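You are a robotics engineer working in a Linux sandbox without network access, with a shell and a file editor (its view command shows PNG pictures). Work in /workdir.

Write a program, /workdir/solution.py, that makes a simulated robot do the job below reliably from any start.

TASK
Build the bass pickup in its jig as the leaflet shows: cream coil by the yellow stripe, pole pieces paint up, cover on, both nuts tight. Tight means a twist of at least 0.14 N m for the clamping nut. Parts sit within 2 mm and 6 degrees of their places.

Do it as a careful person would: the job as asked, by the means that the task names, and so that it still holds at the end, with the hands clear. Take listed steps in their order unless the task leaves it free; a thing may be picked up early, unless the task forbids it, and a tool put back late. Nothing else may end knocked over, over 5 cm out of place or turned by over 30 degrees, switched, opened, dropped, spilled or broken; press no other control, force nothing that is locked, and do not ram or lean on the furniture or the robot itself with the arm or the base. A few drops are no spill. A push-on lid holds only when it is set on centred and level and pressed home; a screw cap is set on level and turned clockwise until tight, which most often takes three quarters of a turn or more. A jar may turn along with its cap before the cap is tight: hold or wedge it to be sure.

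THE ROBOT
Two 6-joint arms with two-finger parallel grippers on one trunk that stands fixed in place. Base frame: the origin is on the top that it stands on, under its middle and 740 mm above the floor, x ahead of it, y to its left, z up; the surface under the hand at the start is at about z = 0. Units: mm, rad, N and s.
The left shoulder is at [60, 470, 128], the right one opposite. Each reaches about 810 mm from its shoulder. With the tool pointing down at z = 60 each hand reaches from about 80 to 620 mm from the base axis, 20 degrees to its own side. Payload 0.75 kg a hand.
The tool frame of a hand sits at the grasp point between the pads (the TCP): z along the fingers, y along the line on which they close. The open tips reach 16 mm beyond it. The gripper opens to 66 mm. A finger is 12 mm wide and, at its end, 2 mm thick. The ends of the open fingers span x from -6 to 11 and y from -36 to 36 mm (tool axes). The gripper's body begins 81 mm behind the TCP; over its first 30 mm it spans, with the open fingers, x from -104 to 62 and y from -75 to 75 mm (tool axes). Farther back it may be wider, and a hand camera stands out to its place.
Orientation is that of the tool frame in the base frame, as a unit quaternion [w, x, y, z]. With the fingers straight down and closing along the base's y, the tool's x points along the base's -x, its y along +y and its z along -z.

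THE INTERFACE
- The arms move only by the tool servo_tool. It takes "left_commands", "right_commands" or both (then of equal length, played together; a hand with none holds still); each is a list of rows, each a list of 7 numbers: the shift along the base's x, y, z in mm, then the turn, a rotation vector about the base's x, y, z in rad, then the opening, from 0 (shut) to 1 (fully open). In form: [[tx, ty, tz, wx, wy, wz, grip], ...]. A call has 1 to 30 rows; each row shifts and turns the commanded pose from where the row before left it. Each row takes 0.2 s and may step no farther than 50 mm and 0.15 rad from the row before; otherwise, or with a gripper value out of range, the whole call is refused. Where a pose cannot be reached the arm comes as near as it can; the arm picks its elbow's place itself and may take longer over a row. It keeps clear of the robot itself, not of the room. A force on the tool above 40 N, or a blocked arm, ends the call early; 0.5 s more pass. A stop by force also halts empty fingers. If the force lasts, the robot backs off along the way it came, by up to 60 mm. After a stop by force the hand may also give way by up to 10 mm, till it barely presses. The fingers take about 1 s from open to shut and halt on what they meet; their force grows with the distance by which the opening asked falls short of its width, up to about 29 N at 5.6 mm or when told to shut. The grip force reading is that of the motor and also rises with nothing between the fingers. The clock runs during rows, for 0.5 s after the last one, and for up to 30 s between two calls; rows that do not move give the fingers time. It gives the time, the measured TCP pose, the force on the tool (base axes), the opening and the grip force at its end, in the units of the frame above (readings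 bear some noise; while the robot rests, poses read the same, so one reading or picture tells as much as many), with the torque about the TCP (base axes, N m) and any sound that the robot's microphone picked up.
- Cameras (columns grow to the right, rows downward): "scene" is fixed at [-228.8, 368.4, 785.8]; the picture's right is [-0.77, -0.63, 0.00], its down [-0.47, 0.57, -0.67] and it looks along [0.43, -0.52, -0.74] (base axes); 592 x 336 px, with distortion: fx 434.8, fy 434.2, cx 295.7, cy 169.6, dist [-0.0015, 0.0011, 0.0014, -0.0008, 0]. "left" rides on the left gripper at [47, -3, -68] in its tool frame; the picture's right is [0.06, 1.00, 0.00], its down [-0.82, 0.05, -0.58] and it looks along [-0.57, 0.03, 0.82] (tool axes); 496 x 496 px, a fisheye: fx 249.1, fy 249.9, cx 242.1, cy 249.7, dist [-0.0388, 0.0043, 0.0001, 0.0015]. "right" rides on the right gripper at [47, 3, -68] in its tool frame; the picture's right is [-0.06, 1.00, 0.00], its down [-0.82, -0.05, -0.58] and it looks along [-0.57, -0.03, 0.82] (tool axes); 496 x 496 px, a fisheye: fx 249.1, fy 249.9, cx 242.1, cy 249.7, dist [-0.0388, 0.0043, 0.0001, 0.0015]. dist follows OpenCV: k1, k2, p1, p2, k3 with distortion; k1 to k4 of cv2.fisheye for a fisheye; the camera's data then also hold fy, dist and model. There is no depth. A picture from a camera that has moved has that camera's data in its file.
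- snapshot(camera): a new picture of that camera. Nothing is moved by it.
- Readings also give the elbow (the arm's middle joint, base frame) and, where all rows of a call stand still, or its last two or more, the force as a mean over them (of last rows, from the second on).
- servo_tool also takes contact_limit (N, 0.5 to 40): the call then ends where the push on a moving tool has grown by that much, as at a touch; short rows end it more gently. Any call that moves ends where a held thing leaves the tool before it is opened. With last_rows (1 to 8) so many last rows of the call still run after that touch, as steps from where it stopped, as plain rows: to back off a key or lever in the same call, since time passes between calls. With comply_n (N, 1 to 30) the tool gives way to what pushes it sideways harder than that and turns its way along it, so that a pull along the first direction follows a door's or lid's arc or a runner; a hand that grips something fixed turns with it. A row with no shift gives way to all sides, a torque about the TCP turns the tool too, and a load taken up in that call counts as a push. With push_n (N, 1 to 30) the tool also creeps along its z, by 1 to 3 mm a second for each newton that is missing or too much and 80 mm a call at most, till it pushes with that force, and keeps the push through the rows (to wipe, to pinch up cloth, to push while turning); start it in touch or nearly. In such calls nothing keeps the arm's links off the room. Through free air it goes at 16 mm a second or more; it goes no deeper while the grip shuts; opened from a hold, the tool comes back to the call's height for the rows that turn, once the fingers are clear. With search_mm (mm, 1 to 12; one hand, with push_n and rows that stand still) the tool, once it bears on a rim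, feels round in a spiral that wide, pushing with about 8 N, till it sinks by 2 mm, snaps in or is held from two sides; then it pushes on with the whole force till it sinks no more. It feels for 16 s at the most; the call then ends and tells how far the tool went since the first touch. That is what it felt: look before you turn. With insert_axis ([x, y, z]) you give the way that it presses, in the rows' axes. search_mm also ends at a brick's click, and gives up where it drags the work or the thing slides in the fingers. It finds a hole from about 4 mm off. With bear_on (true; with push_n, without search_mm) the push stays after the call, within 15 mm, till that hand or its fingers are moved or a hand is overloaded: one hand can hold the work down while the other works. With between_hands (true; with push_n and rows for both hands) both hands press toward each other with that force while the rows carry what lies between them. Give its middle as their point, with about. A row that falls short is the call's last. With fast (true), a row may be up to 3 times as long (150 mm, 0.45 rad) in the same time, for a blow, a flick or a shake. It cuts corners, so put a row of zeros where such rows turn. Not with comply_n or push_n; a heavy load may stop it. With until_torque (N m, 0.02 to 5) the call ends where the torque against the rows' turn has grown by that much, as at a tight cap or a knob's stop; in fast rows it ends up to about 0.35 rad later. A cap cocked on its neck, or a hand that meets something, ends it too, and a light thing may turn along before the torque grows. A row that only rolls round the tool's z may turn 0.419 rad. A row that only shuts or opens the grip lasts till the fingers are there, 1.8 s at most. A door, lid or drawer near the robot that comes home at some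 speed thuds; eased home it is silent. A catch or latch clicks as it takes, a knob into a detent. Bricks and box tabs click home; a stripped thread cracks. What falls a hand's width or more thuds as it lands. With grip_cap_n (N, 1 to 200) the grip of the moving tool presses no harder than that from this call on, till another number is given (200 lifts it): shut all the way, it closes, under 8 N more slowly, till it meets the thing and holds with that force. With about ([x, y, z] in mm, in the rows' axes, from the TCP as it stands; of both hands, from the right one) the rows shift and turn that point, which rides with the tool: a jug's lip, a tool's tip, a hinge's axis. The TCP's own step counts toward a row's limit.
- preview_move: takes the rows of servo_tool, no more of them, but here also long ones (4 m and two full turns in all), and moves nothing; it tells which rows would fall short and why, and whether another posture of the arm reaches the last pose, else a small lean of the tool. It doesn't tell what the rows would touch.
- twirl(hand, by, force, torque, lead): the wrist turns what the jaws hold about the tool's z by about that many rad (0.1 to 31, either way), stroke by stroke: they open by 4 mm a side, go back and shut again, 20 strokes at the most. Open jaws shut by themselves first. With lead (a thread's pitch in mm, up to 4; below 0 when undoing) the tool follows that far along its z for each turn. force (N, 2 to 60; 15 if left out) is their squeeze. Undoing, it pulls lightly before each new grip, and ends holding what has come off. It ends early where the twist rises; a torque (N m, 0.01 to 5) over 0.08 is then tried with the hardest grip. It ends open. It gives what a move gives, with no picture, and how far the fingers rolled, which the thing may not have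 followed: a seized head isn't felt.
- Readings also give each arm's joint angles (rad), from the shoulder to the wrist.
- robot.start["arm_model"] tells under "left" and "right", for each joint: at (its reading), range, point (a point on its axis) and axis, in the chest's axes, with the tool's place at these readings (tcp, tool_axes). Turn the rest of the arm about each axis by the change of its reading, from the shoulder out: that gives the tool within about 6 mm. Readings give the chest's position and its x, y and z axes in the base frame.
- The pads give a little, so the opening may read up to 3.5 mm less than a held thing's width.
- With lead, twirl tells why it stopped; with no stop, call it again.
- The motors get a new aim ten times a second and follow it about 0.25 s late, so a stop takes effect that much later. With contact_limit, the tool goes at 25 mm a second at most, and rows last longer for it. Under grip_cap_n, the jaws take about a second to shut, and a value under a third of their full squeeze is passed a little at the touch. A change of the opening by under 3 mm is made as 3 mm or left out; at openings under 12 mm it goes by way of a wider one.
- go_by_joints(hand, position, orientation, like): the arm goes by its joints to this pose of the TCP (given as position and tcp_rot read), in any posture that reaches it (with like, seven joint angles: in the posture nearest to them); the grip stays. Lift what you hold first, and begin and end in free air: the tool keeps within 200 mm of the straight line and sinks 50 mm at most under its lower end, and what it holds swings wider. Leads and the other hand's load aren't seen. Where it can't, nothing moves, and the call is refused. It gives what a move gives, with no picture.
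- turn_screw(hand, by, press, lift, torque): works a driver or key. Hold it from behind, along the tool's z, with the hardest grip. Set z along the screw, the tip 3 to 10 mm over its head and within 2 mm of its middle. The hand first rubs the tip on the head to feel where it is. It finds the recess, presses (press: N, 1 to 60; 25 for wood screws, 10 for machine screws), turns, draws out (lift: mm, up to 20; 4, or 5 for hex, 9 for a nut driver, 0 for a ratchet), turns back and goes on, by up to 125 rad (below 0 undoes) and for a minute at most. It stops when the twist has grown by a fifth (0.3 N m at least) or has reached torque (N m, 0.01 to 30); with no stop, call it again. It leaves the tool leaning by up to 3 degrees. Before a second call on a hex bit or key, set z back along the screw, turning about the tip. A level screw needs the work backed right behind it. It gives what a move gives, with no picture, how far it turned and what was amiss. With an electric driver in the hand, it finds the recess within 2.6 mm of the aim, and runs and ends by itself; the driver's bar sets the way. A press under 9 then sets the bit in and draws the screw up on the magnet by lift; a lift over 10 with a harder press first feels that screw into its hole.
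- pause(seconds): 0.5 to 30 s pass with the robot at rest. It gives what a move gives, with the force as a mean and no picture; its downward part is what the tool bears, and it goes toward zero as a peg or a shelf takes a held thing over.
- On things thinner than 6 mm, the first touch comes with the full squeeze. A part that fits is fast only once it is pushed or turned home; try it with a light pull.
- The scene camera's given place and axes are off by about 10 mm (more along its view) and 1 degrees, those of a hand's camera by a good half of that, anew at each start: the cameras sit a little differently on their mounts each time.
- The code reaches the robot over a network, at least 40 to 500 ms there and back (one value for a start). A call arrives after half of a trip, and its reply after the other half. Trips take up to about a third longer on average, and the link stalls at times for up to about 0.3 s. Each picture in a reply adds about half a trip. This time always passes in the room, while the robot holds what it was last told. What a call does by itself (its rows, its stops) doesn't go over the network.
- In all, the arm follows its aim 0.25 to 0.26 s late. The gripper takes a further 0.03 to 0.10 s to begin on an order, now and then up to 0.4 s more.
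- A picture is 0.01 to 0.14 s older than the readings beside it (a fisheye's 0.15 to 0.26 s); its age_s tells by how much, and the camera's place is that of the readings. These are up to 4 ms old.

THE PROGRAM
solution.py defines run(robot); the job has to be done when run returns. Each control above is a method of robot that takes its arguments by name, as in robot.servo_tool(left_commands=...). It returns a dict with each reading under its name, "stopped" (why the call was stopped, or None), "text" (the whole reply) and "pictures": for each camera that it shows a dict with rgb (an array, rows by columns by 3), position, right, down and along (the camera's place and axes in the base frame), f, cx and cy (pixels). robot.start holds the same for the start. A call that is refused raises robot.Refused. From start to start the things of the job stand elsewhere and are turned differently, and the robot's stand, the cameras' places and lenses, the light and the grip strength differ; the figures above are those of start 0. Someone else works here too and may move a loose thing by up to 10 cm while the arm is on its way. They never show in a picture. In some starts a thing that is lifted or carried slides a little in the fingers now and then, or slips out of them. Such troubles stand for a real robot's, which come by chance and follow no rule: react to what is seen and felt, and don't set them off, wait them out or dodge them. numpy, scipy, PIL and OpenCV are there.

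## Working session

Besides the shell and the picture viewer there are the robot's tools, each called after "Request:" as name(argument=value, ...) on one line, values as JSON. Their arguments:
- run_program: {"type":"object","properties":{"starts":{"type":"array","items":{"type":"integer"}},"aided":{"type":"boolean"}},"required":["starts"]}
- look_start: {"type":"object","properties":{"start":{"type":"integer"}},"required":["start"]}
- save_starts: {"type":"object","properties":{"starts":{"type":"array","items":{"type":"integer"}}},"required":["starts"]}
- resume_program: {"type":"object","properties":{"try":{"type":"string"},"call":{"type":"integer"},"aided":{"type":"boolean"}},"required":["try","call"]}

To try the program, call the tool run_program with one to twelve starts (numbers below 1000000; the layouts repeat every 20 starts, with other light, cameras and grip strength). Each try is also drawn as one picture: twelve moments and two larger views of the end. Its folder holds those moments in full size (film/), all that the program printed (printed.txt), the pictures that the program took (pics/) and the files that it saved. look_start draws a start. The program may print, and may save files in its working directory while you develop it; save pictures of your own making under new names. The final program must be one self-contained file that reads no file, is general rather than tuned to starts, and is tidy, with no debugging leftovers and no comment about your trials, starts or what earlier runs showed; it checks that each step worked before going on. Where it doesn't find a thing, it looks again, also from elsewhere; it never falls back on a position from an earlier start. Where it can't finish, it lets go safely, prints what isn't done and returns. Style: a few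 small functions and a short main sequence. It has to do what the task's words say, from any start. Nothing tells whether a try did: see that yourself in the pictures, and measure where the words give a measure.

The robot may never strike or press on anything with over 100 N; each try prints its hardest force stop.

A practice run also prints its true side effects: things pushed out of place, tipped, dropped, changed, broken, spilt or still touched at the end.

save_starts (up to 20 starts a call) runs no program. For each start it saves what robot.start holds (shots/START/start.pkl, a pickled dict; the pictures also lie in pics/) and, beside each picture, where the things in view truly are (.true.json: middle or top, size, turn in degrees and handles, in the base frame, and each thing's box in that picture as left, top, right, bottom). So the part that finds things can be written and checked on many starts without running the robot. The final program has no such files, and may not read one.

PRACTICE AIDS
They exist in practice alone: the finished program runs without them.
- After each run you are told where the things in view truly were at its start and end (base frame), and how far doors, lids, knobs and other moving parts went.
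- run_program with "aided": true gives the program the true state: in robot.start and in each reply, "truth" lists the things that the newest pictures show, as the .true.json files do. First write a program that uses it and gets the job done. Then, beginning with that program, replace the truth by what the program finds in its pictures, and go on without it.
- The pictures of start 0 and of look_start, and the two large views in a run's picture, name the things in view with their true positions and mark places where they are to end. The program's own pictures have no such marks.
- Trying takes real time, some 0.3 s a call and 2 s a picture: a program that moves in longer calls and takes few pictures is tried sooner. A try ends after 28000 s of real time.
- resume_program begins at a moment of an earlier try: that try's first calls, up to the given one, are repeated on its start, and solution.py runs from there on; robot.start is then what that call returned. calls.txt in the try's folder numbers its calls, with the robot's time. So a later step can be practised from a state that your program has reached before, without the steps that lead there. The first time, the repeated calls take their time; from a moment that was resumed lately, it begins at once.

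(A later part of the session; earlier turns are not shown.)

```bash
cd /workdir && ls runs | tail -15 && grep -v "^ \[\|   round\|   flat" runs/099_start99/log.txt | cut -c1-200 | head -120
```

```text
091_start99
092_start98
092_start99
099_start1005
099_start1021
099_start1023
099_start1028
099_start1045
099_start1058
099_start1070
099_start1076
099_start1093
099_start1097
099_start98
099_start99
STOCK plate[281,235,15] cover[472,261,10] cream[322,141,6] black[415,361,6] red[429,-214,10] red[245,-281,10] red[116,-62,10] red[302,-220,14] blue[146,-67,10] blue[134,-331,10] blue[246,-196,10] blue
checkpoint explored call 90
FETCH plate left 2.5 [281.23 234.88  15.  ] [0. 0. 1.] to [312.85   0.11  28.  ] lean 15
[24] track plate 0.84 134 [-0.6  0.7  0.   0.1 -0.  -0.2]
   filled 0.84
[25] track plate 0.76 122 [-0.3 -0.1  0.1  0.  -0.   0. ]
   filled 0.76
[26] load plate 0.73 109 [-0.1  0.   0.5 -0.5 -0.  -0.1]
jig jig 0.97 103 [-0.3  0.   0.5  0.  -0.1 -0.1]
[27] load plate 0.82 123 [-0.  -0.  -0.  -0.1 -0.  -0. ]
jig jig 0.82 120 [ 0.  -0.3  0.2 -0.   0.1 -0. ]
[28] load plate 0.79 118 [-0.1  0.2  0.4 -0.4  0.  -0. ]
  lined up 4 [0.15 0.12] 3.96
  dip [ 0.1  -0.2  -3.39] [-0.2 -1.   3.4]
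  lower 8.1 [-0.01 -0.05  6.33] floor -2.5 F 2.4 r 532 plate
  lower 2.6 [-0.06  0.09  1.43] floor -2.5 F 3.6 r 532 plate
  lower -2.5 [ 0.53 -1.03 -0.22] floor -2.5 F 12.1 r 533 plate
[29] seated plate 0.73 117 [-0.  -0.2 -0.4 -0.3  0.6  0.1]
   off [0.21 0.25 1.09] jig 0.56 166 
checkpoint s0 call 133
FETCH cream left 5.2 [321.64 141.22   6.  ] [0. 0. 1.] to [296.35   0.05  30.  ] lean 15
[30] track cream 0.12 16 [ 4.4 -1.4 -0.  -0.   0.  -6.8]
   filled 0.12
TROUBLE the coil is no longer where it was
checkpoint t137 call 137
STOCK cover[472,261,10] black[415,361,6] red[429,-214,10] red[245,-281,10] red[116,-62,10] red[302,-220,14] blue[146,-67,10] blue[134,-331,10] blue[246,-196,10] blue[247,-236,10] nut~[291,-395,11] nut
[35] seated cream 0.03 3 [-0.   0.1 -0.7  0.4  0.  -0.4]
   off [0.33 0.14 0.96] jig 0.96 178 
[36] seated cream 0.11 12 [-0.2 -0.4 -0.3  0.7 -0.3 -0.5]
   off [0.71 0.62 0.97] jig 0.69 135 
[37] seated cream 0.07 7 [-0.1 -0.3  0.1  0.2 -0.1  0.2]
   off [0.25 0.36 0.25] jig 0.65 128 
FETCH cream left 5.5 [269.93 156.54   6.  ] [0. 0. 1.] to [296.35   0.05  30.  ] lean 15
[38] track cream 0.95 127 [-0.1  0.6  0.4  0.   0.   0. ]
   filled 0.95
[39] track cream 0.88 118 [ 0.  -0.3  0.4  0.   0.  -0.1]
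   filled 0.88
ODD 177 stopped in row 4 (left hand) the held thing left the tool; the commanded pose is now the measured one
STOP left [269.67 155.49  80.15] stopped in row 4 (left hand): the held thing left the tool; the commanded pose is now the measured one
TROUBLE stopped in row 4 (left hand): the held thing left the tool; the commanded pose is now the measured one
checkpoint t178 call 178
STOCK cover[472,261,10] black[415,361,6] red[429,-214,10] red[245,-281,10] red[116,-62,10] red[302,-220,14] blue[146,-67,10] blue[134,-331,10] blue[246,-196,10] blue[247,-236,10] nut~[291,-395,11] nut
[44] seated cream 0.04 4 [-0.1  0.  -1.   0.3 -0.1 -0.3]
   off [0.38 0.1  1.28] jig 0.96 178 
[45] seated cream 0.08 10 [ 0.1  0.2 -0.4 -0.3  0.1 -0.2]
   off [0.28 0.26 0.64] jig 0.71 138 
[46] seated cream 0.08 9 [-0.3 -0.2 -0.8  0.1 -0.4  0.4]
   off [0.73 0.31 0.91] jig 0.67 132 
STOCK cover[472,261,10] black[415,361,6] red[429,-214,10] red[245,-281,10] red[116,-62,10] red[302,-220,14] blue[146,-67,10] blue[134,-331,10] blue[246,-196,10] blue[247,-236,10] nut~[291,-395,11] nut
DRAG cream [448.75 235.4    6.  ] [0. 0. 1.]
[51] track cream 0.24 9 [ 7.1  2.2 -0.  -0.   0.  -0.4]
   filled 0.07
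TROUBLE the coil is no longer where it was
checkpoint t223 call 223
STOCK red[429,-214,10] red[245,-281,10] red[116,-62,10] red[302,-220,14] blue[146,-67,10] blue[134,-331,10] blue[246,-196,10] blue[247,-236,10] nut~[291,-395,11] nut~[409,-107,11] cover[472,260,10] bl
STOCK cover[472,260,10] cream[-49,-178,5] black[416,361,6] red[245,-282,10] red[427,-215,10] red[118,-62,10] red[302,-219,14] blue[146,-66,10] blue[134,-331,10] blue[244,-196,10] blue[245,-236,10] nut
[70] seated cream 0.04 4 [ 0.   0.2 -1.2  0.3  0.1 -0.4]
   off [0.33 0.24 1.45] jig 0.98 181 
[71] seated cream 0.09 11 [ 0.1 -0.1 -0.6 -0.2  0.1  0.3]
   off [0.39 0.2  0.77] jig 0.7 135 
[72] seated cream 0.06 7 [-0.1 -0.2 -0.2  0.1 -0.1  0.2]
   off [0.27 0.24 0.31] jig 0.69 137 
FETCH cream right 5.4 [ -48.77 -177.96    5.26] [-0.66 -0.02  0.75] to [296.35   0.05  30.  ] lean 46
[73] track cream 0.13 12 [-1.3 -3.8 -0.3 -0.6 -0.2  9.2]
   filled 0.09
TROUBLE the coil is no longer where it was
checkpoint t308 call 308
STOCK cover[472,260,10] black[416,361,6] red[245,-282,10] red[427,-215,10] red[118,-62,10] red[302,-219,14] blue[146,-66,10] blue[134,-331,10] blue[244,-196,10] blue[245,-236,10] nut~[290,-395,11] nut
STOCK cover[472,260,10] cream[266,152,14] black[413,360,9] red[430,-214,10] red[245,-282,10] red[119,-61,10] red[303,-220,14] blue[134,-331,10] blue[246,-195,10] blue[247,-235,10] blue[148,-67,10] nut
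[92] seated cream 0.06 6 [ 0. -0. -2. -0.  0. -0.]
   off [0.05 0.01 2.02] jig 0.97 180 
[93] seated cream 0.09 11 [-0.1 -0.3 -0.6  0.3 -0.1 -0.1]
   off [0.17 0.38 0.86] jig 0.74 146 
[94] seated cream 0.06 7 [-0.2 -0.2  0.1 -0.1 -0.2  0.3]
   off [0.46 0.21 0.22] jig 0.66 130 
FETCH cream left 5.4 [266.47 152.08  13.66] [-0.08  0.22  0.97] to [296.35   0.05  30.  ] lean 20
[95] track cream 0.41 55 [-2.3 -3.2 -0.2  2.2  4.9  0.4]
   filled 0.41
TROUBLE the coil is no longer where it was
checkpoint t394 call 394
STOCK cover[472,260,10] black[413,360,9] red[430,-214,10] red[245,-282,10] red[119,-61,10] red[303,-220,14] blue[134,-331,10] blue[246,-195,10] blue[247,-235,10] blue[148,-67,10] nut~[291,-394,11] nut
STOCK cover[472,261,10] cream[538,-165,54] black[415,361,6] red[245,-282,10] red[427,-215,10] red[117,-61,10] red[302,-220,14] blue[134,-331,10] blue[245,-195,10] blue[245,-236,10] blue[148,-66,10] nu
[114] seated cream 0.03 4 [-0.1  0.  -1.   0.  -0.1 -0.1]
   off [0.15 0.04 1.07] jig 0.93 181 
[115] seated cream 0.25 29 [-1.8 -0.  -1.  -0.  -2.3 -0.2]
   off [2.44 0.07 1.45] jig 0.68 140 
[116] seated cream 0.08 9 [-0.1 -0.3 -0.5  0.3 -0.2  0.2]
   off [0.33 0.45 0.8 ] jig 0.7 143 
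STOCK cover[472,261,10] black[415,361,6] red[245,-282,10] red[427,-215,10] red[117,-61,10] red[302,-220,14] blue[134,-331,10] blue[245,-195,10] blue[245,-236,10] blue[148,-66,10] nut~[407,-106,11] nut
TROUBLE no cream part is in sight
checkpoint t493 call 493
STOCK cover[472,261,10] black[415,361,6] red[245,-282,10] red[117,-61,10] red[302,-220,14] blue[134,-331,10] blue[245,-195,10] blue[245,-236,10] blue[148,-66,10] nut~[407,-106,11] nut~[290,-393,11] re
STOCK cover[472,261,10] cream[543,-159,58] black[415,361,6] red[429,-214,10] red[245,-281,10] red[118,-61,10] red[304,-219,14] blue[134,-331,10] blue[247,-236,10] blue[245,-196,10] blue[148,-66,10] nu
[139] seated cream 0.07 10 [-0.   0.  -1.2 -0.  -0.  -0. ]
   off [0.03 0.03 1.24] jig 0.83 163 
[140] seated cream 0.14 17 [-0.5  0.1  0.1  0.4 -0.6 -1.1]
   off [1.5  0.25 0.51] jig 0.68 146 
[141] seated cream 0.07 8 [-1.  -0.3 -1.5  0.1 -1.3  1. ]
   off [2.01 0.48 1.8 ] jig 0.69 146 
FETCH cream right 21.5 [ 543.49 -158.55   57.88] [ 0.47 -0.07  0.88] to [296.35   0.05  30.  ] lean 27
[142] track cream 0.23 26 [ 1.6 -4.2 -1.4  2.7 -2.1  4. ]
   filled 0.19
TROUBLE the coil is no longer where it was
checkpoint t578 call 578
STOCK cover[472,261,10] black[415,361,6] red[245,-281,10] red[118,-61,10] red[304,-219,14] blue[134,-331,10] blue[247,-236,10] blue[245,-196,10] blue[148,-66,10] nut~[407,-107,11] nut~[290,-395,11] re
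STOCK cover[472,260,10] cream~[266,155,9] black[415,361,6] red[429,-214,10] red[245,-282,10] red[118,-62,10] red[303,-220,14] blue[245,-196,10] blue[134,-331,10] blue[148,-69,10] blue[245,-236,10] nut
[161] seated cream 0.06 6 [-0.  -0.1 -1.6  0.2 -0.  -0.2]
   off [0.25 0.19 1.75] jig 0.97 181 
[162] seated cream 0.09 10 [-0.3 -0.3 -0.6  0.6 -0.4 -0.4]
   off [0.71 0.54 1.16] jig 0.68 133 
[163] seated cream 0.05 6 [-0.1  0.3 -0.6 -0.4 -0.2  0.2]
   off [0.3  0.37 0.99] jig 0.7 137 
STOCK cover[472,260,10] black[415,361,6] red[429,-214,10] red[245,-282,10] red[118,-62,10] red[303,-220,14] blue[245,-196,10] blue[134,-331,10] blue[148,-69,10] blue[245,-236,10] nut~[290,-395,11] nut
DRAG cream [449.16 235.79   6.  ] [0. 0. 1.]
[168] track cream 0.22 8 [ 5.3  0.9 -0.  -0.   0.  -2.7]
   filled 0.06
TROUBLE the coil is no longer where it was
```

```bash
cd /workdir && wc -l src/*.py && cat src/f_bench.py
```

```text
    78 src/a_geometry.py
    11 src/a_log.py
   224 src/b_arm.py
   177 src/c_shapes.py
   122 src/d_vision.py
   417 src/e_finding.py
   207 src/f_bench.py
   133 src/g_plans.py
   510 src/h_handling.py
    75 src/i_main.py
  1954 total


# ------------------------------------------------------- the bench as a whole

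SURVEY = [(200, 380, 190, 0), (160, 230, 190, -100), (170, 230, 190, 170), (190, 230, 190, 0), (190, 60, 190, 0)]
FAR_SURVEY = [(330, 130, 170, 20), (350, 300, 170, -20)]
SLANTS = (0, 40, -40, 80, -80, 20, -20)  # how the cameras are turned for one search after another (degrees)
HUBS = [(200, 220), (100, 220), (0, 220), (240, 300)]  # roomy places for rolling the wrist
JIG_VIEWS = [(30, 110, 0, 0), (60, 110, -90, 0), (20, 110, -45, 15), (20, 110, 80, -15), (30, 120, 20, -20)]


class Bench:
    """Both arms and what is known of the things on the table."""

    def __init__(self, robot):
        self.robot, self.arms = robot, [Arm(robot, hand) for hand in ("left", "right")]
        self.bodies, self.ground, self.things, self.jig = robot_bodies(self.arms), Ground(), [], None
        self.working, self.goal = self.arms[0], self.arms[0].tool  # the arm in use, and where it was last sent
        self.mishaps = []  # the goals with which this step has gone wrong
        self.verdicts = {}  # what the robot has said of postures near the arms' feet
        self.studs = {}  # for the y in the jig of each stud with a loose nut: the arm that put it on, and where that arm found it

    def look(self, arm):
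        return View(arm, self.robot.snapshot(camera=arm.hand)["pictures"][arm.hand])

    def margins(self, T, width, things=()):
        """The gripper's distance at T from the table and each obstacle, in units of the least that feels safe."""
        points = gripper_points(width)
        safe, points = 2 + 0.1 * (16 - points[:, 2]), apply(T, points)
        near = [(thing.shape, thing.pose) for thing in things if np.linalg.norm(thing.pose[:3, 3] - T[:3, 3]) < 300]
        gaps = [points[:, 2], self.ground.room(points)] + [shape.distance(apply(inv(place), points))
                                                           for shape, place in self.bodies + near]
        return (np.array(gaps) / safe).min(1)

    def lowest(self, arm, T):
        """The height of the lowest point of the gripper and its load."""
        load = [] if arm.held is None else [apply(arm.load, arm.held.shape.corners)]
        return apply(T, np.vstack([gripper_points(arm.opening)] + load))[:, 2].min()

    def above(self, arm, T, extra=0):
        """T, raised till the gripper and its load pass over everything on the table."""
        floor = max([STUD_TOP] + [thing.top for thing in self.things if thing is not arm.held]) + 14 + extra
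        return shift(z=max(floor - self.lowest(arm, T), 0)) @ T

    def over(self, arm, q, extra=0):
        """The posture straight above q that clears everything; at the end of the arm's reach, the one swung up from the shoulder."""
        T = self.above(arm, arm.true_pose(q), extra)
        raised = arm.solve(T, q)
        return arm.swung(q, T[2, 3] + 5) if raised is None else raised

    def open_to(self, arm, q):
        """Whether the robot lets the arm come down into a posture from above."""
        if q is None or q[2] < FOLDED:
            return q is not None
        key = arm.hand, *q.round(2)
        if key not in self.verdicts:
            high = self.over(arm, q, 25)
            self.verdicts[key] = not any(arm.barred([*np.linspace(arm.q, high, 8, endpoint=False), *np.linspace(high, q, 5)])[-5:])
        return self.verdicts[key]

    def rise(self, arm):
        goal = self.over(arm, arm.q)
        arm.go(arm.line(arm.q, goal) or [goal], rest=4)

    def routes(self, arm, goal):
        """Ways to the goal posture as lists of postures: up, across and down, the low and direct ones first."""
        for extra in (0, 25, 60):
            over = [self.over(arm, q, extra) for q in (arm.q, goal)]
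            yield [*over, goal]
            for x, y in HUBS:
                hub = arm.posture(shift(x, arm.side * y, max(arm.true_pose(q)[2, 3] for q in over)) @ DOWN)
                if hub is not None:
                    yield [over[0], *(np.where(arm.clockwise, q, hub) for q in over), over[1], goal]

    def travel(self, arm, T):
        """Take the tool, and what it holds, to T by a way that keeps clear of everything."""
        self.goal, goal, best = T, arm.posture(T), (0.3, None)
        for route in self.routes(arm, goal) if goal is not None else ():
            legs = [arm.line(a, b) for a, b in zip([arm.q] + route, route)]
            if any(leg is None for leg in legs):
                continue
            across = [arm.true_pose(q) for leg in legs[1:-1] for q in leg][:-1]
            room = min([min(self.margins(P, arm.opening)[1:].min(), 4 - (self.above(arm, P) - P)[2, 3] / 2) for P in across],
                       default=4)
            if room > best[0] and any(arm.barred([q for leg in legs for q in leg])):
                room = 0.31
            best = max(best, (room, legs), key=lambda option: option[0])
            if room > 2:
                break
        if best[1] is None:
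            raise Trouble("no clear way leads to a pose")
        for leg in best[1]:
            if np.abs(leg[-1] - arm.q).max() > 0.012:
                arm.go(leg, rest=1)

    def park(self, arm):
        self.travel(arm, shift(230, arm.side * 400, 220) @ DOWN)

    def use(self, arm):
        """Make this arm ready for work, and get the other one out of its way."""
        self.working, other = arm, self.arms[1 - self.arms.index(arm)]
        if other.side * other.tool[1, 3] < 380 or other.tool[2, 3] < 190:
            self.park(other)
        arm.anchor()

    def nearest(self, point):
        return min(self.arms, key=lambda arm: np.linalg.norm(point - arm.points[0]))

    def safe(self, arm, T):
        return self.margins(T, arm.opening, self.things).min() > 1.5 and arm.posture(T) is not None

    def views(self, arm, poses):
        """Pictures from as many of the tool poses as can be reached safely."""
        self.use(arm)
        views = []
        for T in poses:
            if self.safe(arm, T):
                self.travel(arm, T)
                arm.send([], rest=3)
                views.append(self.look(arm))
        return views

    def survey(self, arm, stations, twist=0):
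        return self.views(arm, [shift(x, arm.side * y, z) @ turn(Z, arm.side * angle + twist) @ DOWN for x, y, z, angle in stations])

    def take_stock(self, views, middle=np.zeros(3), radius=np.inf):
        """Replace what is known of the loose things round a point with what these views show."""
        def away(thing):
            return np.linalg.norm((thing.middle - middle)[:2])

        masks, before = {view: colour_masks(view) for view in views}, self.things
        self.things = [thing for thing in before if thing.done or away(thing) > radius]
        for kind in ("rack", "plate", "cover", "cream", "black"):
            if not any(thing.kind == kind for thing in self.things):
                self.things += spot_flat(views, masks, kind, self.ground, self.things, before)
        flat = [thing for thing in self.things if thing.name not in ROUND]
        for thing in flat:
            thing.done |= thing.name == "rack"
        self.ground.add(views, masks, flat)
        for kind in COUNTS:
            known = [thing.pose for thing in self.things if thing.kind == kind]
            self.things += [thing for thing in spot_small(views, masks, kind, self.ground, flat, known) if away(thing) < radius + 80]

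    def inspect(self, point, radius):
        """Look at a place from all sides, as close by as is safe, and take stock there."""
        arm = self.nearest(point)
        arm.opening, poses = FULL_OPENING, []
        for angle in (-80, 0, 80, 160):
            options = []
            for share in (0, 0.2, 0.4, 0.6):
                x, y = point[:2] + share * ([230, arm.side * 230] - point[:2])
                away = [x, y] - arm.points[0, :2]
                options.append(shift(x, y, 75 + 0.4 * radius + 60 * share) @ turn(Z, heading(away)) @ shift(-10)
                               @ turn(Y, -np.clip((np.linalg.norm(away) - 480) / 4, 0, 30)) @ turn(Z, angle) @ DOWN)
            poses += [T for T in options if self.safe(arm, T)][:1]
        if poses:
            self.take_stock(self.views(arm, poses), point, radius)

    def search(self, twist):
        """Look over the whole table again."""
        self.take_stock([view for arm in self.arms for view in self.survey(arm, SURVEY + FAR_SURVEY, twist)])

    def find_jig(self, views):
        """The sights of the jig in these views, to which more are added till it is beyond doubt."""
        for twist in SLANTS:
            views += [view for arm in self.arms if twist for view in self.survey(arm, SURVEY, twist)]
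            sights = agreeing(sight_jig(views))
            if len(sights) > 1 and max(sight.fit.score for sight in sights) > 0.76:
                return sights
        raise Trouble("the jig is nowhere to be seen")

    def view_jig(self, arm, sights):
        """Pictures of the jig from close by."""
        best = max(sights, key=lambda sight: (sight.view.arm is arm, sight.fit.count))
        self.jig = Thing("jig", levelled(best.view.camera @ best.fit.pose, 0))
        x, y = self.jig.pose[:2, 3]
        return self.views(arm, [shift(x, y + arm.side * side, z) @ turn(Z, arm.side * angle) @ turn(Y, -lean) @ DOWN
                                for side, z, angle, lean in JIG_VIEWS])

    def tune(self, views, sights):
        """Calibrate the arms on the sights, and place the views anew."""
        calibrate(self.arms, self.jig, sights)
        for view in views:
            view.update()

    def explore(self):
        """Find the jig, calibrate both arms on it and take stock of the parts."""
        for arm in self.arms:
            arm.anchor()
            arm.move(shift(230, *arm.tool[1:3, 3]) @ DOWN)
        views, fingers = [], []
        for arm in self.arms:
            views += self.survey(arm, SURVEY)
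            fingers.append(max((sight_fingers(view) for view in views[-3:]), key=lambda sight: sight.fit.count))
            arm.errors[7:] = between(np.eye(4), inv(arm.nominal_mount @ fingers[-1].fit.pose))
        sights = self.find_jig(views)
        close = [view for arm in self.arms[::-1] for view in self.view_jig(arm, sights)]
        views, sights = views + close, fingers + agreeing(sights + sight_jig(close))
        self.tune(views, sights)
        self.ground.add(views, {view: colour_masks(view) for view in views}, [self.jig])
        views += [view for arm in self.arms for view in self.survey(arm, FAR_SURVEY)]
        self.tune(views, sights + [sight for view in views for sight in sight_level_things(view)])
        self.jig.done, self.things = True, [self.jig]
        self.take_stock(views)
        for plate in [thing for thing in self.things if thing.name == "plate"]:
            self.things.append(Thing("stand", levelled(plate.pose, 0)))
            self.things[-1].done = True
```

```bash
cd /workdir && cat src/h_handling.py
```

```text
# -------------------------------------------------------- taking and putting

# How far a thing's pose may be off (mm, rad; in its own frame) in the fingers, and once built in.
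IN_HAND = {"flat": [0.3, 4, 4, 0.1, 0.003, 0.004], "pole": [3, 0.03, 0.05, 0.002, 0.004, 0.001],
           "nut": [3, 0.03, 1.5, 0.002, 0.02, 0.001]}
DIP, SUNK, BLOCKED = 4.0, -2.5, -0.7  # how far a part is led past its entry; the heights read when it is in, and when on the rim
HEAD = 21.7  # the width of a nut's head in the fingers
THREAD_TOP, TURNING_HEIGHT = 38.0, 69.5  # where a nut's foot meets the thread; where the fingertips just clear the cover
SNUG, TIGHT = 0.15, 0.22  # twists (N m): the one asked for, and that one with the wrist's own friction on top
NIP, LOOSE = 1.0, 25  # a hard stroke, and a turn that leaves a nut well short of the cover (rad)
SEATED = [[0.7, 0.7, 3, 0.03, 0.03, 0.02], [0.5, 0.5, 3, 0.004, 0.004, 0.001]]
JIG_PLAY, BUILT_IN, SETTLED = [5, 5, 0.7, 0.004, 0.004, 0.03], [1, 1, 0.1, 0.002, 0.002, 0.02], [2, 2, 1, 0.004, 0.004, 0.02]


def refit(bench, view, thing, start, play, reaches=(8, 5, 3, 2, 2)):
    """Fit a thing near start, in the base frame, minding what else stands in the view."""
    to_camera, held = inv(view.camera), view.arm.held
    if held is not None:
        held.pose = view.tool @ view.arm.load
    others = [(other.shape, to_camera @ other.pose) for other in bench.things
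              if not thing.same(other) and np.linalg.norm(other.middle - thing.middle) < 130]
    fit = view.fit(thing.shape, to_camera @ start, play, reaches, others)
    return fit._replace(pose=view.camera @ fit.pose)


def track(bench, arm, thing):
    """Make sure that a loose thing still is where it was, and correct its pose."""
    view = bench.look(arm)
    masks = colour_masks(view)

    def filled(fit):
        return (overlap(view, masks, thing.kind, fit.pose) or 0) if thing.name in ROUND else fit.count / len(thing.shape.points)

    starts = [shift(x, y) @ thing.pose for x, y in ((0, 0), (4, 0), (-4, 0), (0, 4), (0, -4))]
    fits = [refit(bench, view, thing, start, play_of(thing.name, start)) for start in starts]
    fit = max(fits, key=lambda fit: fit.score + filled(fit))
    log("track", thing.kind, fit, thing.pose)
    log("   filled", filled(fit))
    if fit.score + filled(fit) < (1.2 if thing.upright and thing.name != "pole" else 1):
        raise Trouble(f"the {thing.name} is no longer where it was")
    thing.pose = fit.pose


def poised(thing, grip, opening):
    """The tool pose just over a thing from which the open fingers slide down along its sides to the grip."""
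    T = thing.pose @ grip
    tips = min(apply(T, finger_slices(opening, side, 2)[0])[:, 2].min() for side in BOTH)
    up = Z - T[2, 1] * T[:3, 1]
    return shift(*up * (thing.top + 4 - tips) / up[2]) @ T


def reach_down(arm, thing, grip):
    """Bring the open fingers round a thing; round the baseplate's pins, till their tips bear on the plate. Gives the miss (mm)."""
    if not by_pins(thing, grip):
        return arm.settle(thing.pose @ grip, within=0.5, tries=4)
    line_up(arm, thing.pose @ grip)
    return dip(arm, thing.pose @ grip, 0)


def take(bench, thing, plan):
    """Grip a loose thing as planned."""
    arm, thing.pose = plan.arm, plan.source
    bench.use(arm)
    others = [other for other in bench.things if other is not thing]
    arm.opening = max((opening_for(thing, plan.grip, spare) for spare in SPARE),
                      key=lambda opening: min(bench.margins(thing.pose @ plan.grip, opening, others)[1:].min(), 1.5))
    bench.travel(arm, bench.above(arm, thing.pose @ plan.grip))
    arm.send([], rest=2)
    track(bench, arm, thing)
    arm.settle(poised(thing, plan.grip, arm.opening), within=1, tries=3)
    track(bench, arm, thing)
    if reach_down(arm, thing, plan.grip) > 2.5:
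        raise Trouble(f"the fingers did not get down round the {thing.name}")
    arm.set_jaws(0)
    if abs(arm.width + 1.3 - span(thing, plan.grip)) > 2:
        raise Trouble(f"the fingers missed the {thing.name}")
    arm.held, arm.load = thing, squared(inv(arm.tool) @ thing.pose, inv(plan.grip))
    arm.taken, arm.source = arm.load, thing.pose


def squared(load, planned):
    """A pose in the tool frame, centred and lined up as the pads do it."""
    step = between(planned, load) * [1, 0, 1, 0, 1, 0]
    return shift(*step[:3]) @ pose(motion(step)[:3, :3] @ planned[:3, :3], planned[:3, 3])


def holding(arm):
    return arm.held is not None and arm.width > span(arm.held, inv(arm.taken)) - 4.5


def measure_load(view):
    """Measure how the thing lies in the fingers, where it may have slid. Gives whether that is clear enough to go on."""
    arm, usable = view.arm, view.usable
    thing = arm.held
    if not holding(arm):
        raise Trouble(f"the {thing.name} slipped out of the fingers")
    view.usable = view.rim if thing.name == "pole" else usable
    slides, tilts = (0,) if thing.name == "pole" else (0, 4, 8), (0,) if thing.name in ROUND else (0, -5, 5)
    starts = [inv(arm.mount()) @ arm.taken @ shift(z=-slide) @ turn(X, tilt) for slide in slides for tilt in tilts]
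    fit = max((view.fit(thing.shape, start, IN_HAND.get(thing.name, IN_HAND["flat"])) for start in starts), key=lambda fit: fit.score)
    view.usable, clear = usable, fit.score > {"pole": 0.3, "nut": 0.55}.get(thing.name, 0.4)
    log("load", thing.kind, fit, inv(arm.mount()) @ arm.taken)
    arm.load = arm.mount() @ fit.pose if clear else arm.taken
    return clear or thing.name == "pole"


def look_with_load(bench, arm):
    view = bench.look(arm)
    if not measure_load(view):
        raise Trouble(f"the {arm.held.name} has shifted in the fingers")
    return view


def let_go(bench, arm):
    """Open the fingers a little and rise clear."""
    if arm.held is not None:
        arm.held.pose = arm.tool @ arm.load
    arm.held = None
    arm.set_jaws(min(max(arm.width + 1 + LET_GO, 16), FULL_OPENING))
    if abs(arm.tool[2, 1]) > 0.3:
        arm.move(arm.tool @ shift(z=-20))
    bench.rise(arm)


def lower(arm, T, floor):
    """Sink toward T in short steps, till the tool is at most floor above it or is held up. Gives its height over T."""
    aim = height = (arm.tool - T)[2, 3]
    while aim > floor and height - aim < 3.5:
        aim = max(aim - 5.5, floor)
        arm.move(shift(z=aim) @ T, rest=3)
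        height = (arm.tool - T)[2, 3]
        log("  lower", round(aim, 1), (arm.tool - T)[:3, 3], "floor", floor, "F", arm.reply[arm.hand + "_ft_force"][2], "r", round(np.linalg.norm((arm.tool[:3, 3] - arm.points[0])[:2])), arm.held.name)
    return height


def put_down(bench, arm, target):
    """Set the held thing on the table."""
    bench.travel(arm, bench.above(arm, target @ inv(arm.load)))
    arm.send([], rest=2)
    measure_load(bench.look(arm))
    arm.settle(shift(z=5) @ target @ inv(arm.load), within=1, tries=3)
    lower(arm, target @ inv(arm.load), -4)
    arm.send([arm.q + arm.leads(arm.q).mean(0)])
    thing = arm.held
    let_go(bench, arm)
    thing.pose = shift(*(thing.pose - target)[:2, 3]) @ target


def unload(bench, arm):
    """Rise clear, and set down what the hand still holds the way it lay before."""
    if not holding(arm):
        bench.things = [thing for thing in bench.things if thing is not arm.held]
        arm.held = None
        return let_go(bench, arm)
    thing, corners = arm.held, apply(arm.source, arm.held.shape.corners)
    rest = shift(*-corners.mean(0)[:2], -corners[:, 2].min()) @ arm.source
    places = [T for spot in free_spots(bench, thing, arm.tool[:3, 3])[:10] for T in spun(thing, spot @ rest, range(0, 360, 45))]
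    place = easiest(bench, arm, thing, places, inv(arm.taken))[1]
    put_down(bench, arm, arm.source if place is None or thing.name == "plate" else place)


def ways_out(bench, arm, thing):
    """Short shifts that bring a thing farther into the open and into the arm's reach, the best first."""
    def room(way):
        gaps = [shape.distance(apply(inv(place), points + share * way)).min() for share in (0.3, 0.6, 1) for shape, place in obstacles]
        stretch = np.linalg.norm((thing.middle + way - arm.points[0])[:2])
        return np.minimum(gaps, 30).sum() + min(bench.ground.room(points + way).min(), 100) - max(stretch, 530) + min(stretch, 230)

    points = apply(thing.pose, np.vstack([thing.shape.points, thing.shape.corners]))
    obstacles = bench.bodies + [(other.shape, other.pose) for other in bench.things if other is not thing]
    rolls = thing.name in ROUND and abs(thing.pose[2, 2]) < 0.7
    ways = np.outer(BOTH, unit(np.cross(Z, thing.pose[:3, 2]))) if rolls else circle(16)
    best, *rest = sorted(40 * ways, key=room, reverse=True)
    return [best] + [way for way in rest[:5] if room(way) > room(np.zeros(3))]


def strokes(bench, thing, ways):
    """Poses of the shut fingers, each with a shift from there that draws a thing along: from behind it, or else by its top."""
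    def touches(tips, way):
        poses = [shift(*tips) @ turn(Z, angle) @ turn(Y, lean) @ fingertips()
                 for lean in (0, 20, -20, 40) for angle in range(0, 360, 45)]
        rooms = [min(bench.margins(P, 0, others)[1:].min() for P in (T, shift(*way) @ T)) for T in poses]
        return [(poses[index], way) for index in np.argsort(-np.minimum(rooms, 3), kind="stable") if rooms[index] > 0.4]

    others = [other for other in bench.things if other is not thing]
    for way, gap in itertools.product(ways, (11, 4.5)):
        behind = thing.middle + unit(way) * (((apply(thing.pose, thing.shape.corners) - thing.middle) @ unit(way)).min() - gap)
        yield from (stroke for stroke in touches([*behind[:2], level(others, behind) + DIP + thing.shape.size.min() / 4], way)
                    if bench.margins(shift(z=-DIP) @ stroke[0], 0, [thing])[-1] > 0.5)
    if thing.upright:
        top = apply(thing.pose, thing.shape.size * Z)
        yield from touches(top, ways[0] + Z * np.clip(level(others, top + ways[0]) + thing.shape.size[2] - top[2], -10, 0))


def drag(bench, thing):
    """Draw a thing that the fingers can't get round into the open."""
    arm = bench.nearest(thing.middle)
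    for T, way in strokes(bench, thing, ways_out(bench, arm, thing)):
        if all(bench.open_to(arm, arm.posture(P)) for P in (T, shift(*way) @ T)):
            break
    else:
        raise Trouble(f"the {thing.name} lies where the hand can't get at it")
    bench.use(arm)
    arm.opening, middle = FULL_OPENING / 2, thing.middle
    bench.travel(arm, bench.above(arm, T))
    arm.send([], rest=2)
    track(bench, arm, thing)
    T = shift(*(thing.middle - middle)[:2]) @ T
    arm.set_jaws(0)
    arm.settle(shift(z=5) @ T, within=1, tries=3)
    for share in np.linspace(0, 1.5, 6):
        if (arm.tool - T)[:3, 3] @ way < 0.9 * way @ way:
            arm.move(shift(*share * way - DIP * Z) @ T)
            log("  drag", (arm.tool - T)[:3, 3], arm.reply[arm.hand + "_ft_force"])
    bench.rise(arm)


def line_up(arm, T):
    """Hover so that the shoulder's arc, the arm's steadiest move, leads down through T."""
    hover = arm.true_pose(arm.swung(arm.nearby(T), T[2, 3] + 3.5))
    for count in range(8):
        miss = (arm.true_pose(arm.swung(arm.q, T[2, 3])) - T)[:2, 3]
        if np.linalg.norm(miss) < 0.25 + 0.05 * count and abs((arm.tool - hover)[2, 3]) < 2:
            break
        arm.settle(hover, within=0, tries=1)
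    log("  lined up", count, miss, (arm.tool - T)[2, 3])


def dip(arm, T, stirs):
    """Swing down a little past T, where a part meets its opening, and stir it there till it sinks. Gives its height over T."""
    leads = arm.leads(arm.q)
    command = arm.swung(arm.q, T[2, 3] - DIP) + np.where(SHOULDER, leads[1], leads.mean(0))
    arm.send([command], rest=3)
    log("  dip", (arm.tool - T)[:3, 3], np.array(arm.reply[arm.hand + "_ft_force"]))
    sideways = np.linalg.pinv(arm.chain(arm.q)[1][:2] * WRIST)
    for radius in 1.5 + 0.7 * np.arange(stirs):
        if (arm.tool - T)[2, 3] < SUNK:
            break
        arm.send([command + sideways @ (radius * way[:2]) for way in circle(9)], rest=2)
        log("  stir", radius, (arm.tool - T)[:3, 3], np.array(arm.reply[arm.hand + "_ft_force"]))
    return (arm.tool - T)[2, 3]


def wind(arm, angle, height=None, **options):
    """Roll the wrist alone, clockwise, the shoulder bearing down toward a height if one is given. Gives why it stopped, or None."""
    leads = arm.leads(arm.q)
    command = arm.q + leads.mean(0) if height is None else arm.swung(arm.q, height) + np.where(SHOULDER, leads[1], leads.mean(0))
    return arm.send([command + arm.clockwise * part for part in np.linspace(0, angle, int(abs(angle) / 0.135) + 2)[1:]], **options)


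def roll_span(bench, arm):
    """The least and the greatest roll that the wrist reaches from here with the gripper clear of the surroundings."""
    ends = []
    for way in BOTH:
        q, step = arm.q, 0.2 * way * arm.clockwise
        while way * (q @ arm.clockwise) < 2.6 and bench.margins(arm.true_pose(q + step), arm.opening)[1:].min() > 1:
            q = q + step
        ends.append(q @ arm.clockwise)
    return ends


def twist(arm):
    return arm.reply[arm.hand + "_ft_torque"][2]


def grip_head(arm, axis, roll, offset=0):
    """Open the fingers, roll the wrist to this angle and grip the nut's head afresh, its axis at offset along the tool's x."""
    def upright():
        return shift(*axis) @ turn(Z, heading(-arm.tool[:3, 0])) @ DOWN @ shift(-offset)

    for offset in offset + np.array([0, 1.5, 3]):
        arm.set_jaws(HEAD + 10)
        arm.settle(upright(), within=3, tries=2)
        wind(arm, roll - arm.roll)
        arm.settle(upright(), within=0.8, tries=3)
        arm.set_jaws(0)
        if abs(arm.width - HEAD) < 2.5:
            return
        log("  regrip", arm.width, arm.tool[:3, 3] - axis)
    raise Trouble("the nut is not on its stud")


def nip_up(arm):
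    """Turn on in small steps past a whole flat of the head, so that the nut takes all the twist that the pads can give.

    Gives the greatest twist read (N m)."""
    start, leads, twists = arm.tool @ shift(PAD_MIDDLE), arm.leads(arm.q).mean(0), [0]
    for angle in np.linspace(0, np.degrees(NIP), 9)[1:]:
        if arm.send([arm.nearby(start @ turn(Z, angle) @ shift(-PAD_MIDDLE)) + leads]):
            break
        twists.append(twist(arm))
        drift = (arm.tool @ shift(PAD_MIDDLE) - start)[:3, 3]
        log("    ", twists[-1], drift, arm.width)
        if twists[-1] > 2 * SNUG or np.linalg.norm(drift) > 3.5 or arm.tool[2, 3] < TURNING_HEIGHT - 2.5:
            break
    log("  nip", np.array(twists), arm.tool[:3, 3], arm.width)
    return max(twists)


def run_down(bench, arm, stud, most, raised=0):
    """Turn a nut down its stud, stroke by stroke, by about so many rad. Gives whether it met resistance before that."""
    (first, last), turned, stopped = roll_span(bench, arm), 0, False
    if last - first < NIP:
        raise Trouble("there is no room for turning the nut")
    while turned < most and not stopped:
        grip_head(arm, [*stud[:2], TURNING_HEIGHT + raised * (turned < 14)], first)
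        while arm.roll < last - 0.2 and not stopped:
            stopped = wind(arm, min(last - arm.roll, 1.6), TURNING_HEIGHT, until_torque=0.08) or twist(arm) > SNUG
        turned += arm.roll - first
        log("  stroke", round(turned, 1), arm.tool[:3, 3], twist(arm), arm.width, bool(stopped), arm.reply[arm.hand + "_ft_force"])
    return bool(stopped)


def tighten(bench, step):
    """Turn a nut on till it is tight."""
    (arm, stud), peaks = bench.studs[step.seat[1, 3]], [0]
    bench.use(arm)
    arm.opening = HEAD + 10
    poses = [shift(*stud[:2], TURNING_HEIGHT) @ turn(Z, angle) @ DOWN for angle in range(0, 360, 30)]
    T = max(poses, key=lambda T: (arm.posture(T) is not None, bench.margins(T, arm.opening)[1:].min()))
    bench.travel(arm, bench.above(arm, T))
    arm.settle(T, within=1, tries=3)
    last = roll_span(bench, arm)[1]
    while len(peaks) < 12 and (peaks[-1] >= SNUG or run_down(bench, arm, stud, 45)):
        grip_head(arm, [*stud[:2], TURNING_HEIGHT + 0.7], min(arm.roll, last - NIP), PAD_MIDDLE)
        peaks.append(nip_up(arm))
        if sum(peak >= TIGHT for peak in peaks) >= 2 or min(peaks[-5:]) >= SNUG:
            del bench.studs[step.seat[1, 3]]
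            return let_go(bench, arm)
    raise Trouble("the nut does not get tight")


# ------------------------------------------------------------------ building

Step = collections.namedtuple("Step", "kind seat base entry")


def make_steps():
    """The leaflet's steps: the part, its seat in the jig, what carries it, and how high above its seat it first meets that."""
    deck = BLOCK_TOP + PLATE_TOP
    sides = {"cream": -COIL_X, "black": COIL_X}
    return ([Step("plate", shift(z=BLOCK_TOP), ["jig"], STUD_TOP - BLOCK_TOP)]
            + [Step(coil, shift(x, 0, deck), ["plate"], 7) for coil, x in sides.items()]
            + [Step(paint, shift(sides[coil], y, deck), [coil], COIL_TOP) for paint, coil in (("blue", "black"), ("red", "cream"))
               for y in HOLE_YS]
            + [Step("cover", shift(z=deck), ["jig", "cream", "black"], STUD_TOP - deck)]
            + [Step("nut", shift(0, end * STUD_Y, THREAD_TOP), ["jig"], STUD_TOP - THREAD_TOP) for end in BOTH])


def sight_seat(bench, view, step):
    """How the seat, as this view shows it, lies off the place where it is expected: a list of one, or of none."""
    for guide in [thing for thing in bench.things if thing.done and thing.name in ("jig", "plate", "coil")]:
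        fit = refit(bench, view, guide, guide.pose, JIG_PLAY)
        log("jig", guide.kind, fit, guide.pose)
        if fit.count >= 20 and fit.score >= 0.6:
            break
    else:
        return []
    drift, offsets = fit.pose @ inv(guide.pose), []
    for thing in bench.things:
        if thing is bench.jig and "jig" in step.base:
            offsets.append(between(thing.pose @ step.seat, drift @ thing.pose @ step.seat))
        elif thing.done and thing.kind in step.base:
            fit = refit(bench, view, thing, drift @ thing.pose, BUILT_IN, (4, 3, 2, 2))
            log("base", thing.kind, fit, drift @ thing.pose)
            carried = (fit.pose if fit.score > 0.55 and fit.count > 25 else drift @ thing.pose) @ inv(thing.pose)
            offsets.append(between(bench.jig.pose @ step.seat, carried @ bench.jig.pose @ step.seat))
    return [np.mean(offsets, 0)]


def aim(bench, arm, step, target):
    """Bring the held part right over its seat. Gives the tool pose at which it is seated."""
    wide, offsets = arm.held.shape.size[0] > 40, []
    for sides in ((82, 68, 50), (-82, -68, -50)) if wide else ((0,),):
        poses = [bench.above(arm, target @ shift(side) @ inv(arm.load)) for side in sides]
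        for T in [T for T in poses if not wide or arm.posture(T) is not None and bench.margins(T, arm.width).min() > 1][:1]:
            bench.travel(arm, T)
            arm.send([], rest=2)
            offsets += sight_seat(bench, look_with_load(bench, arm), step)
    seat = displaced(target, np.mean(offsets or [np.zeros(6)], 0))
    bench.travel(arm, bench.above(arm, seat @ inv(arm.load)))
    arm.settle(shift(z=step.entry + 4) @ seat @ inv(arm.load), within=0.6, tries=2)
    view = look_with_load(bench, arm)
    offsets = offsets if wide else sight_seat(bench, view, step) or offsets
    if not offsets:
        raise Trouble("the jig can't be made out")
    return displaced(target, np.mean(offsets, 0)) @ inv(arm.load)


def insert(bench, arm, step, target):
    """Lower the held part into its seat. Gives where its foot has got to.

    Where it is held up on the rim, the height of that touch tells how far it sticks out, which corrects the next aim.
    A pole that binds in its hole is not drawn back, as it would lift the coil; it drops home when it is let go."""
    for stirs in (1, 2, 3, 4):
        T = aim(bench, arm, step, target)
        line_up(arm, shift(z=step.entry) @ T)
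        height = dip(arm, shift(z=step.entry) @ T, stirs)
        if height < SUNK:
            T[:2, 3] = arm.tool[:2, 3]
            if lower(arm, T, -2.5) < 3.5 or arm.held.name == "pole":
                return apply(T @ arm.load, np.zeros(3))
        else:
            arm.taken = arm.load @ shift(z=BLOCKED - height)
        bench.rise(arm)
    raise Trouble(f"the {arm.held.name} would not go into its seat")


def choose(bench, step):
    """The part that serves a step best, and its next move."""
    parts = [thing for thing in bench.things if thing.kind == step.kind and not thing.done]
    for group in ([part for part in parts if bench.jig.covers(part.middle, 0)], [part for part in parts if part.upright], parts):
        plans = [(part, next_move(bench, part, bench.jig.pose @ step.seat)) for part in group]
        part, plan = min(plans, key=lambda option: option[1].cost, default=(None, NO_MOVE))
        if plan.arm is not None:
            break
    if part is None:
        raise Trouble(f"no {step.kind} part is in sight")
    return part, plan


def fetch(bench, step):
    """Get a part for this step into a hand, the right way up. Gives the move that seats it."""
    for _ in range(5):
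        part, plan = choose(bench, step)
        if not part.upright or plan.arm is None or bench.jig.covers(part.middle, 0):
            bench.inspect(part.middle, 25)
            part, plan = choose(bench, step)
        if plan.arm is None:
            log("DRAG", step.kind, part.middle, part.pose[:3, 2])
            drag(bench, part)
            bench.inspect(part.middle, 80)
            continue
        log("FETCH", step.kind, plan.arm.hand, round(plan.cost, 1), part.middle, part.pose[:3, 2], "to", plan.target[:3, 3], "lean", round(np.degrees(np.arccos(-(plan.source @ plan.grip)[2, 2]))))
        take(bench, part, plan)
        if bench.jig.covers(plan.target[:3, 3], 0):
            return plan
        put_down(bench, plan.arm, plan.target)
    raise Trouble(f"the {step.kind} part could not be brought into a good position")


def sits(bench, arm, part):
    """Whether the hand's camera shows a part at its pose in the jig."""
    view = bench.look(arm)
    jig = refit(bench, view, bench.jig, bench.jig.pose, JIG_PLAY)
    seat = jig.pose @ inv(bench.jig.pose) @ part.pose
    fit = refit(bench, view, part, seat, SEATED[part.name in ROUND], (5, 3, 2, 2))
    off = np.abs(apply(fit.pose, part.shape.corners) - apply(seat, part.shape.corners)).max(0)
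    log("seated", part.kind, fit, seat)
    log("   off", off, "jig", jig.score, jig.count, overlap(view, colour_masks(view), part.kind, fit.pose) if part.name in ROUND else "")
    if part.name in ROUND:
        return fit.score > 0.5 and (off < [2.5, 2.5, 6]).all() and (overlap(view, colour_masks(view), part.kind, fit.pose) or 0) > 0.5
    return fit.score > 0.65 and (off < [2, 2, 2.8]).all()


def seat_taken(bench, arm, part):
    """Whether a part sits at its pose in the jig, as seen from above and from several sides."""
    bench.use(arm)
    arm.opening = opening_for(part, turn(Z, 90))
    poses = [bench.above(arm, shift(*part.middle) @ turn(Z, angle) @ DOWN) for angle in (0, 60, -60, 120, -120)]
    for T in [T for T in poses if bench.safe(arm, T)][:3]:
        bench.travel(arm, T)
        arm.send([], rest=3)
        if sits(bench, arm, part):
            return True
    return False


def check_coil(bench, arm, step):
    """Make sure that a pole's coil has stayed in its seat. If it hasn't, it and its poles count as loose again."""
    coil = next(thing for thing in bench.things if thing.kind in step.base)
    if refit(bench, bench.look(arm), coil, coil.pose, SETTLED).score < 0.45 and not seat_taken(bench, arm, coil):
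        bench.things = [thing for thing in bench.things if thing.kind not in (coil.kind, step.kind)]
        raise Trouble("the coil has come out of its seat")


def clear_seat(bench, part):
    """Take loose things of other kinds off a part's seat."""
    for thing in [thing for thing in bench.things if not thing.done and thing.kind != part.kind and part.covers(thing.middle, 5)]:
        plan = best_move(bench, thing, alike(thing, thing.pose), [thing.pose], (0, 135))
        if plan.arm is not None:
            take(bench, thing, plan)
            unload(bench, plan.arm)


def build(bench, step):
    """Put one part into its seat, unless it has got there in a try before. Nuts are left loose."""
    part = Thing(step.kind, bench.jig.pose @ step.seat)
    arm, foot = bench.nearest(part.middle), part.pose[:3, 3]
    if not (bench.mishaps and seat_taken(bench, arm, part)):
        clear_seat(bench, part)
        plan = fetch(bench, step)
        arm, carried = plan.arm, plan.arm.held
        foot = insert(bench, arm, step, plan.target)
        if part.name == "nut":
            arm.held, carried.pose = None, part.pose
            run_down(bench, arm, foot, LOOSE, raised=2)
            part.pose = shift(z=-3) @ part.pose
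        let_go(bench, arm)
        bench.things.remove(carried)
        if not (sits(bench, arm, part) or seat_taken(bench, arm, part)):
            raise Trouble(f"the {part.name} does not sit in its place")
    bench.things = [thing for thing in bench.things if not part.same(thing)] + [part]
    part.done = True
    if part.name == "pole":
        check_coil(bench, arm, step)
    if part.name == "nut":
        bench.studs[step.seat[1, 3]] = arm, foot
```

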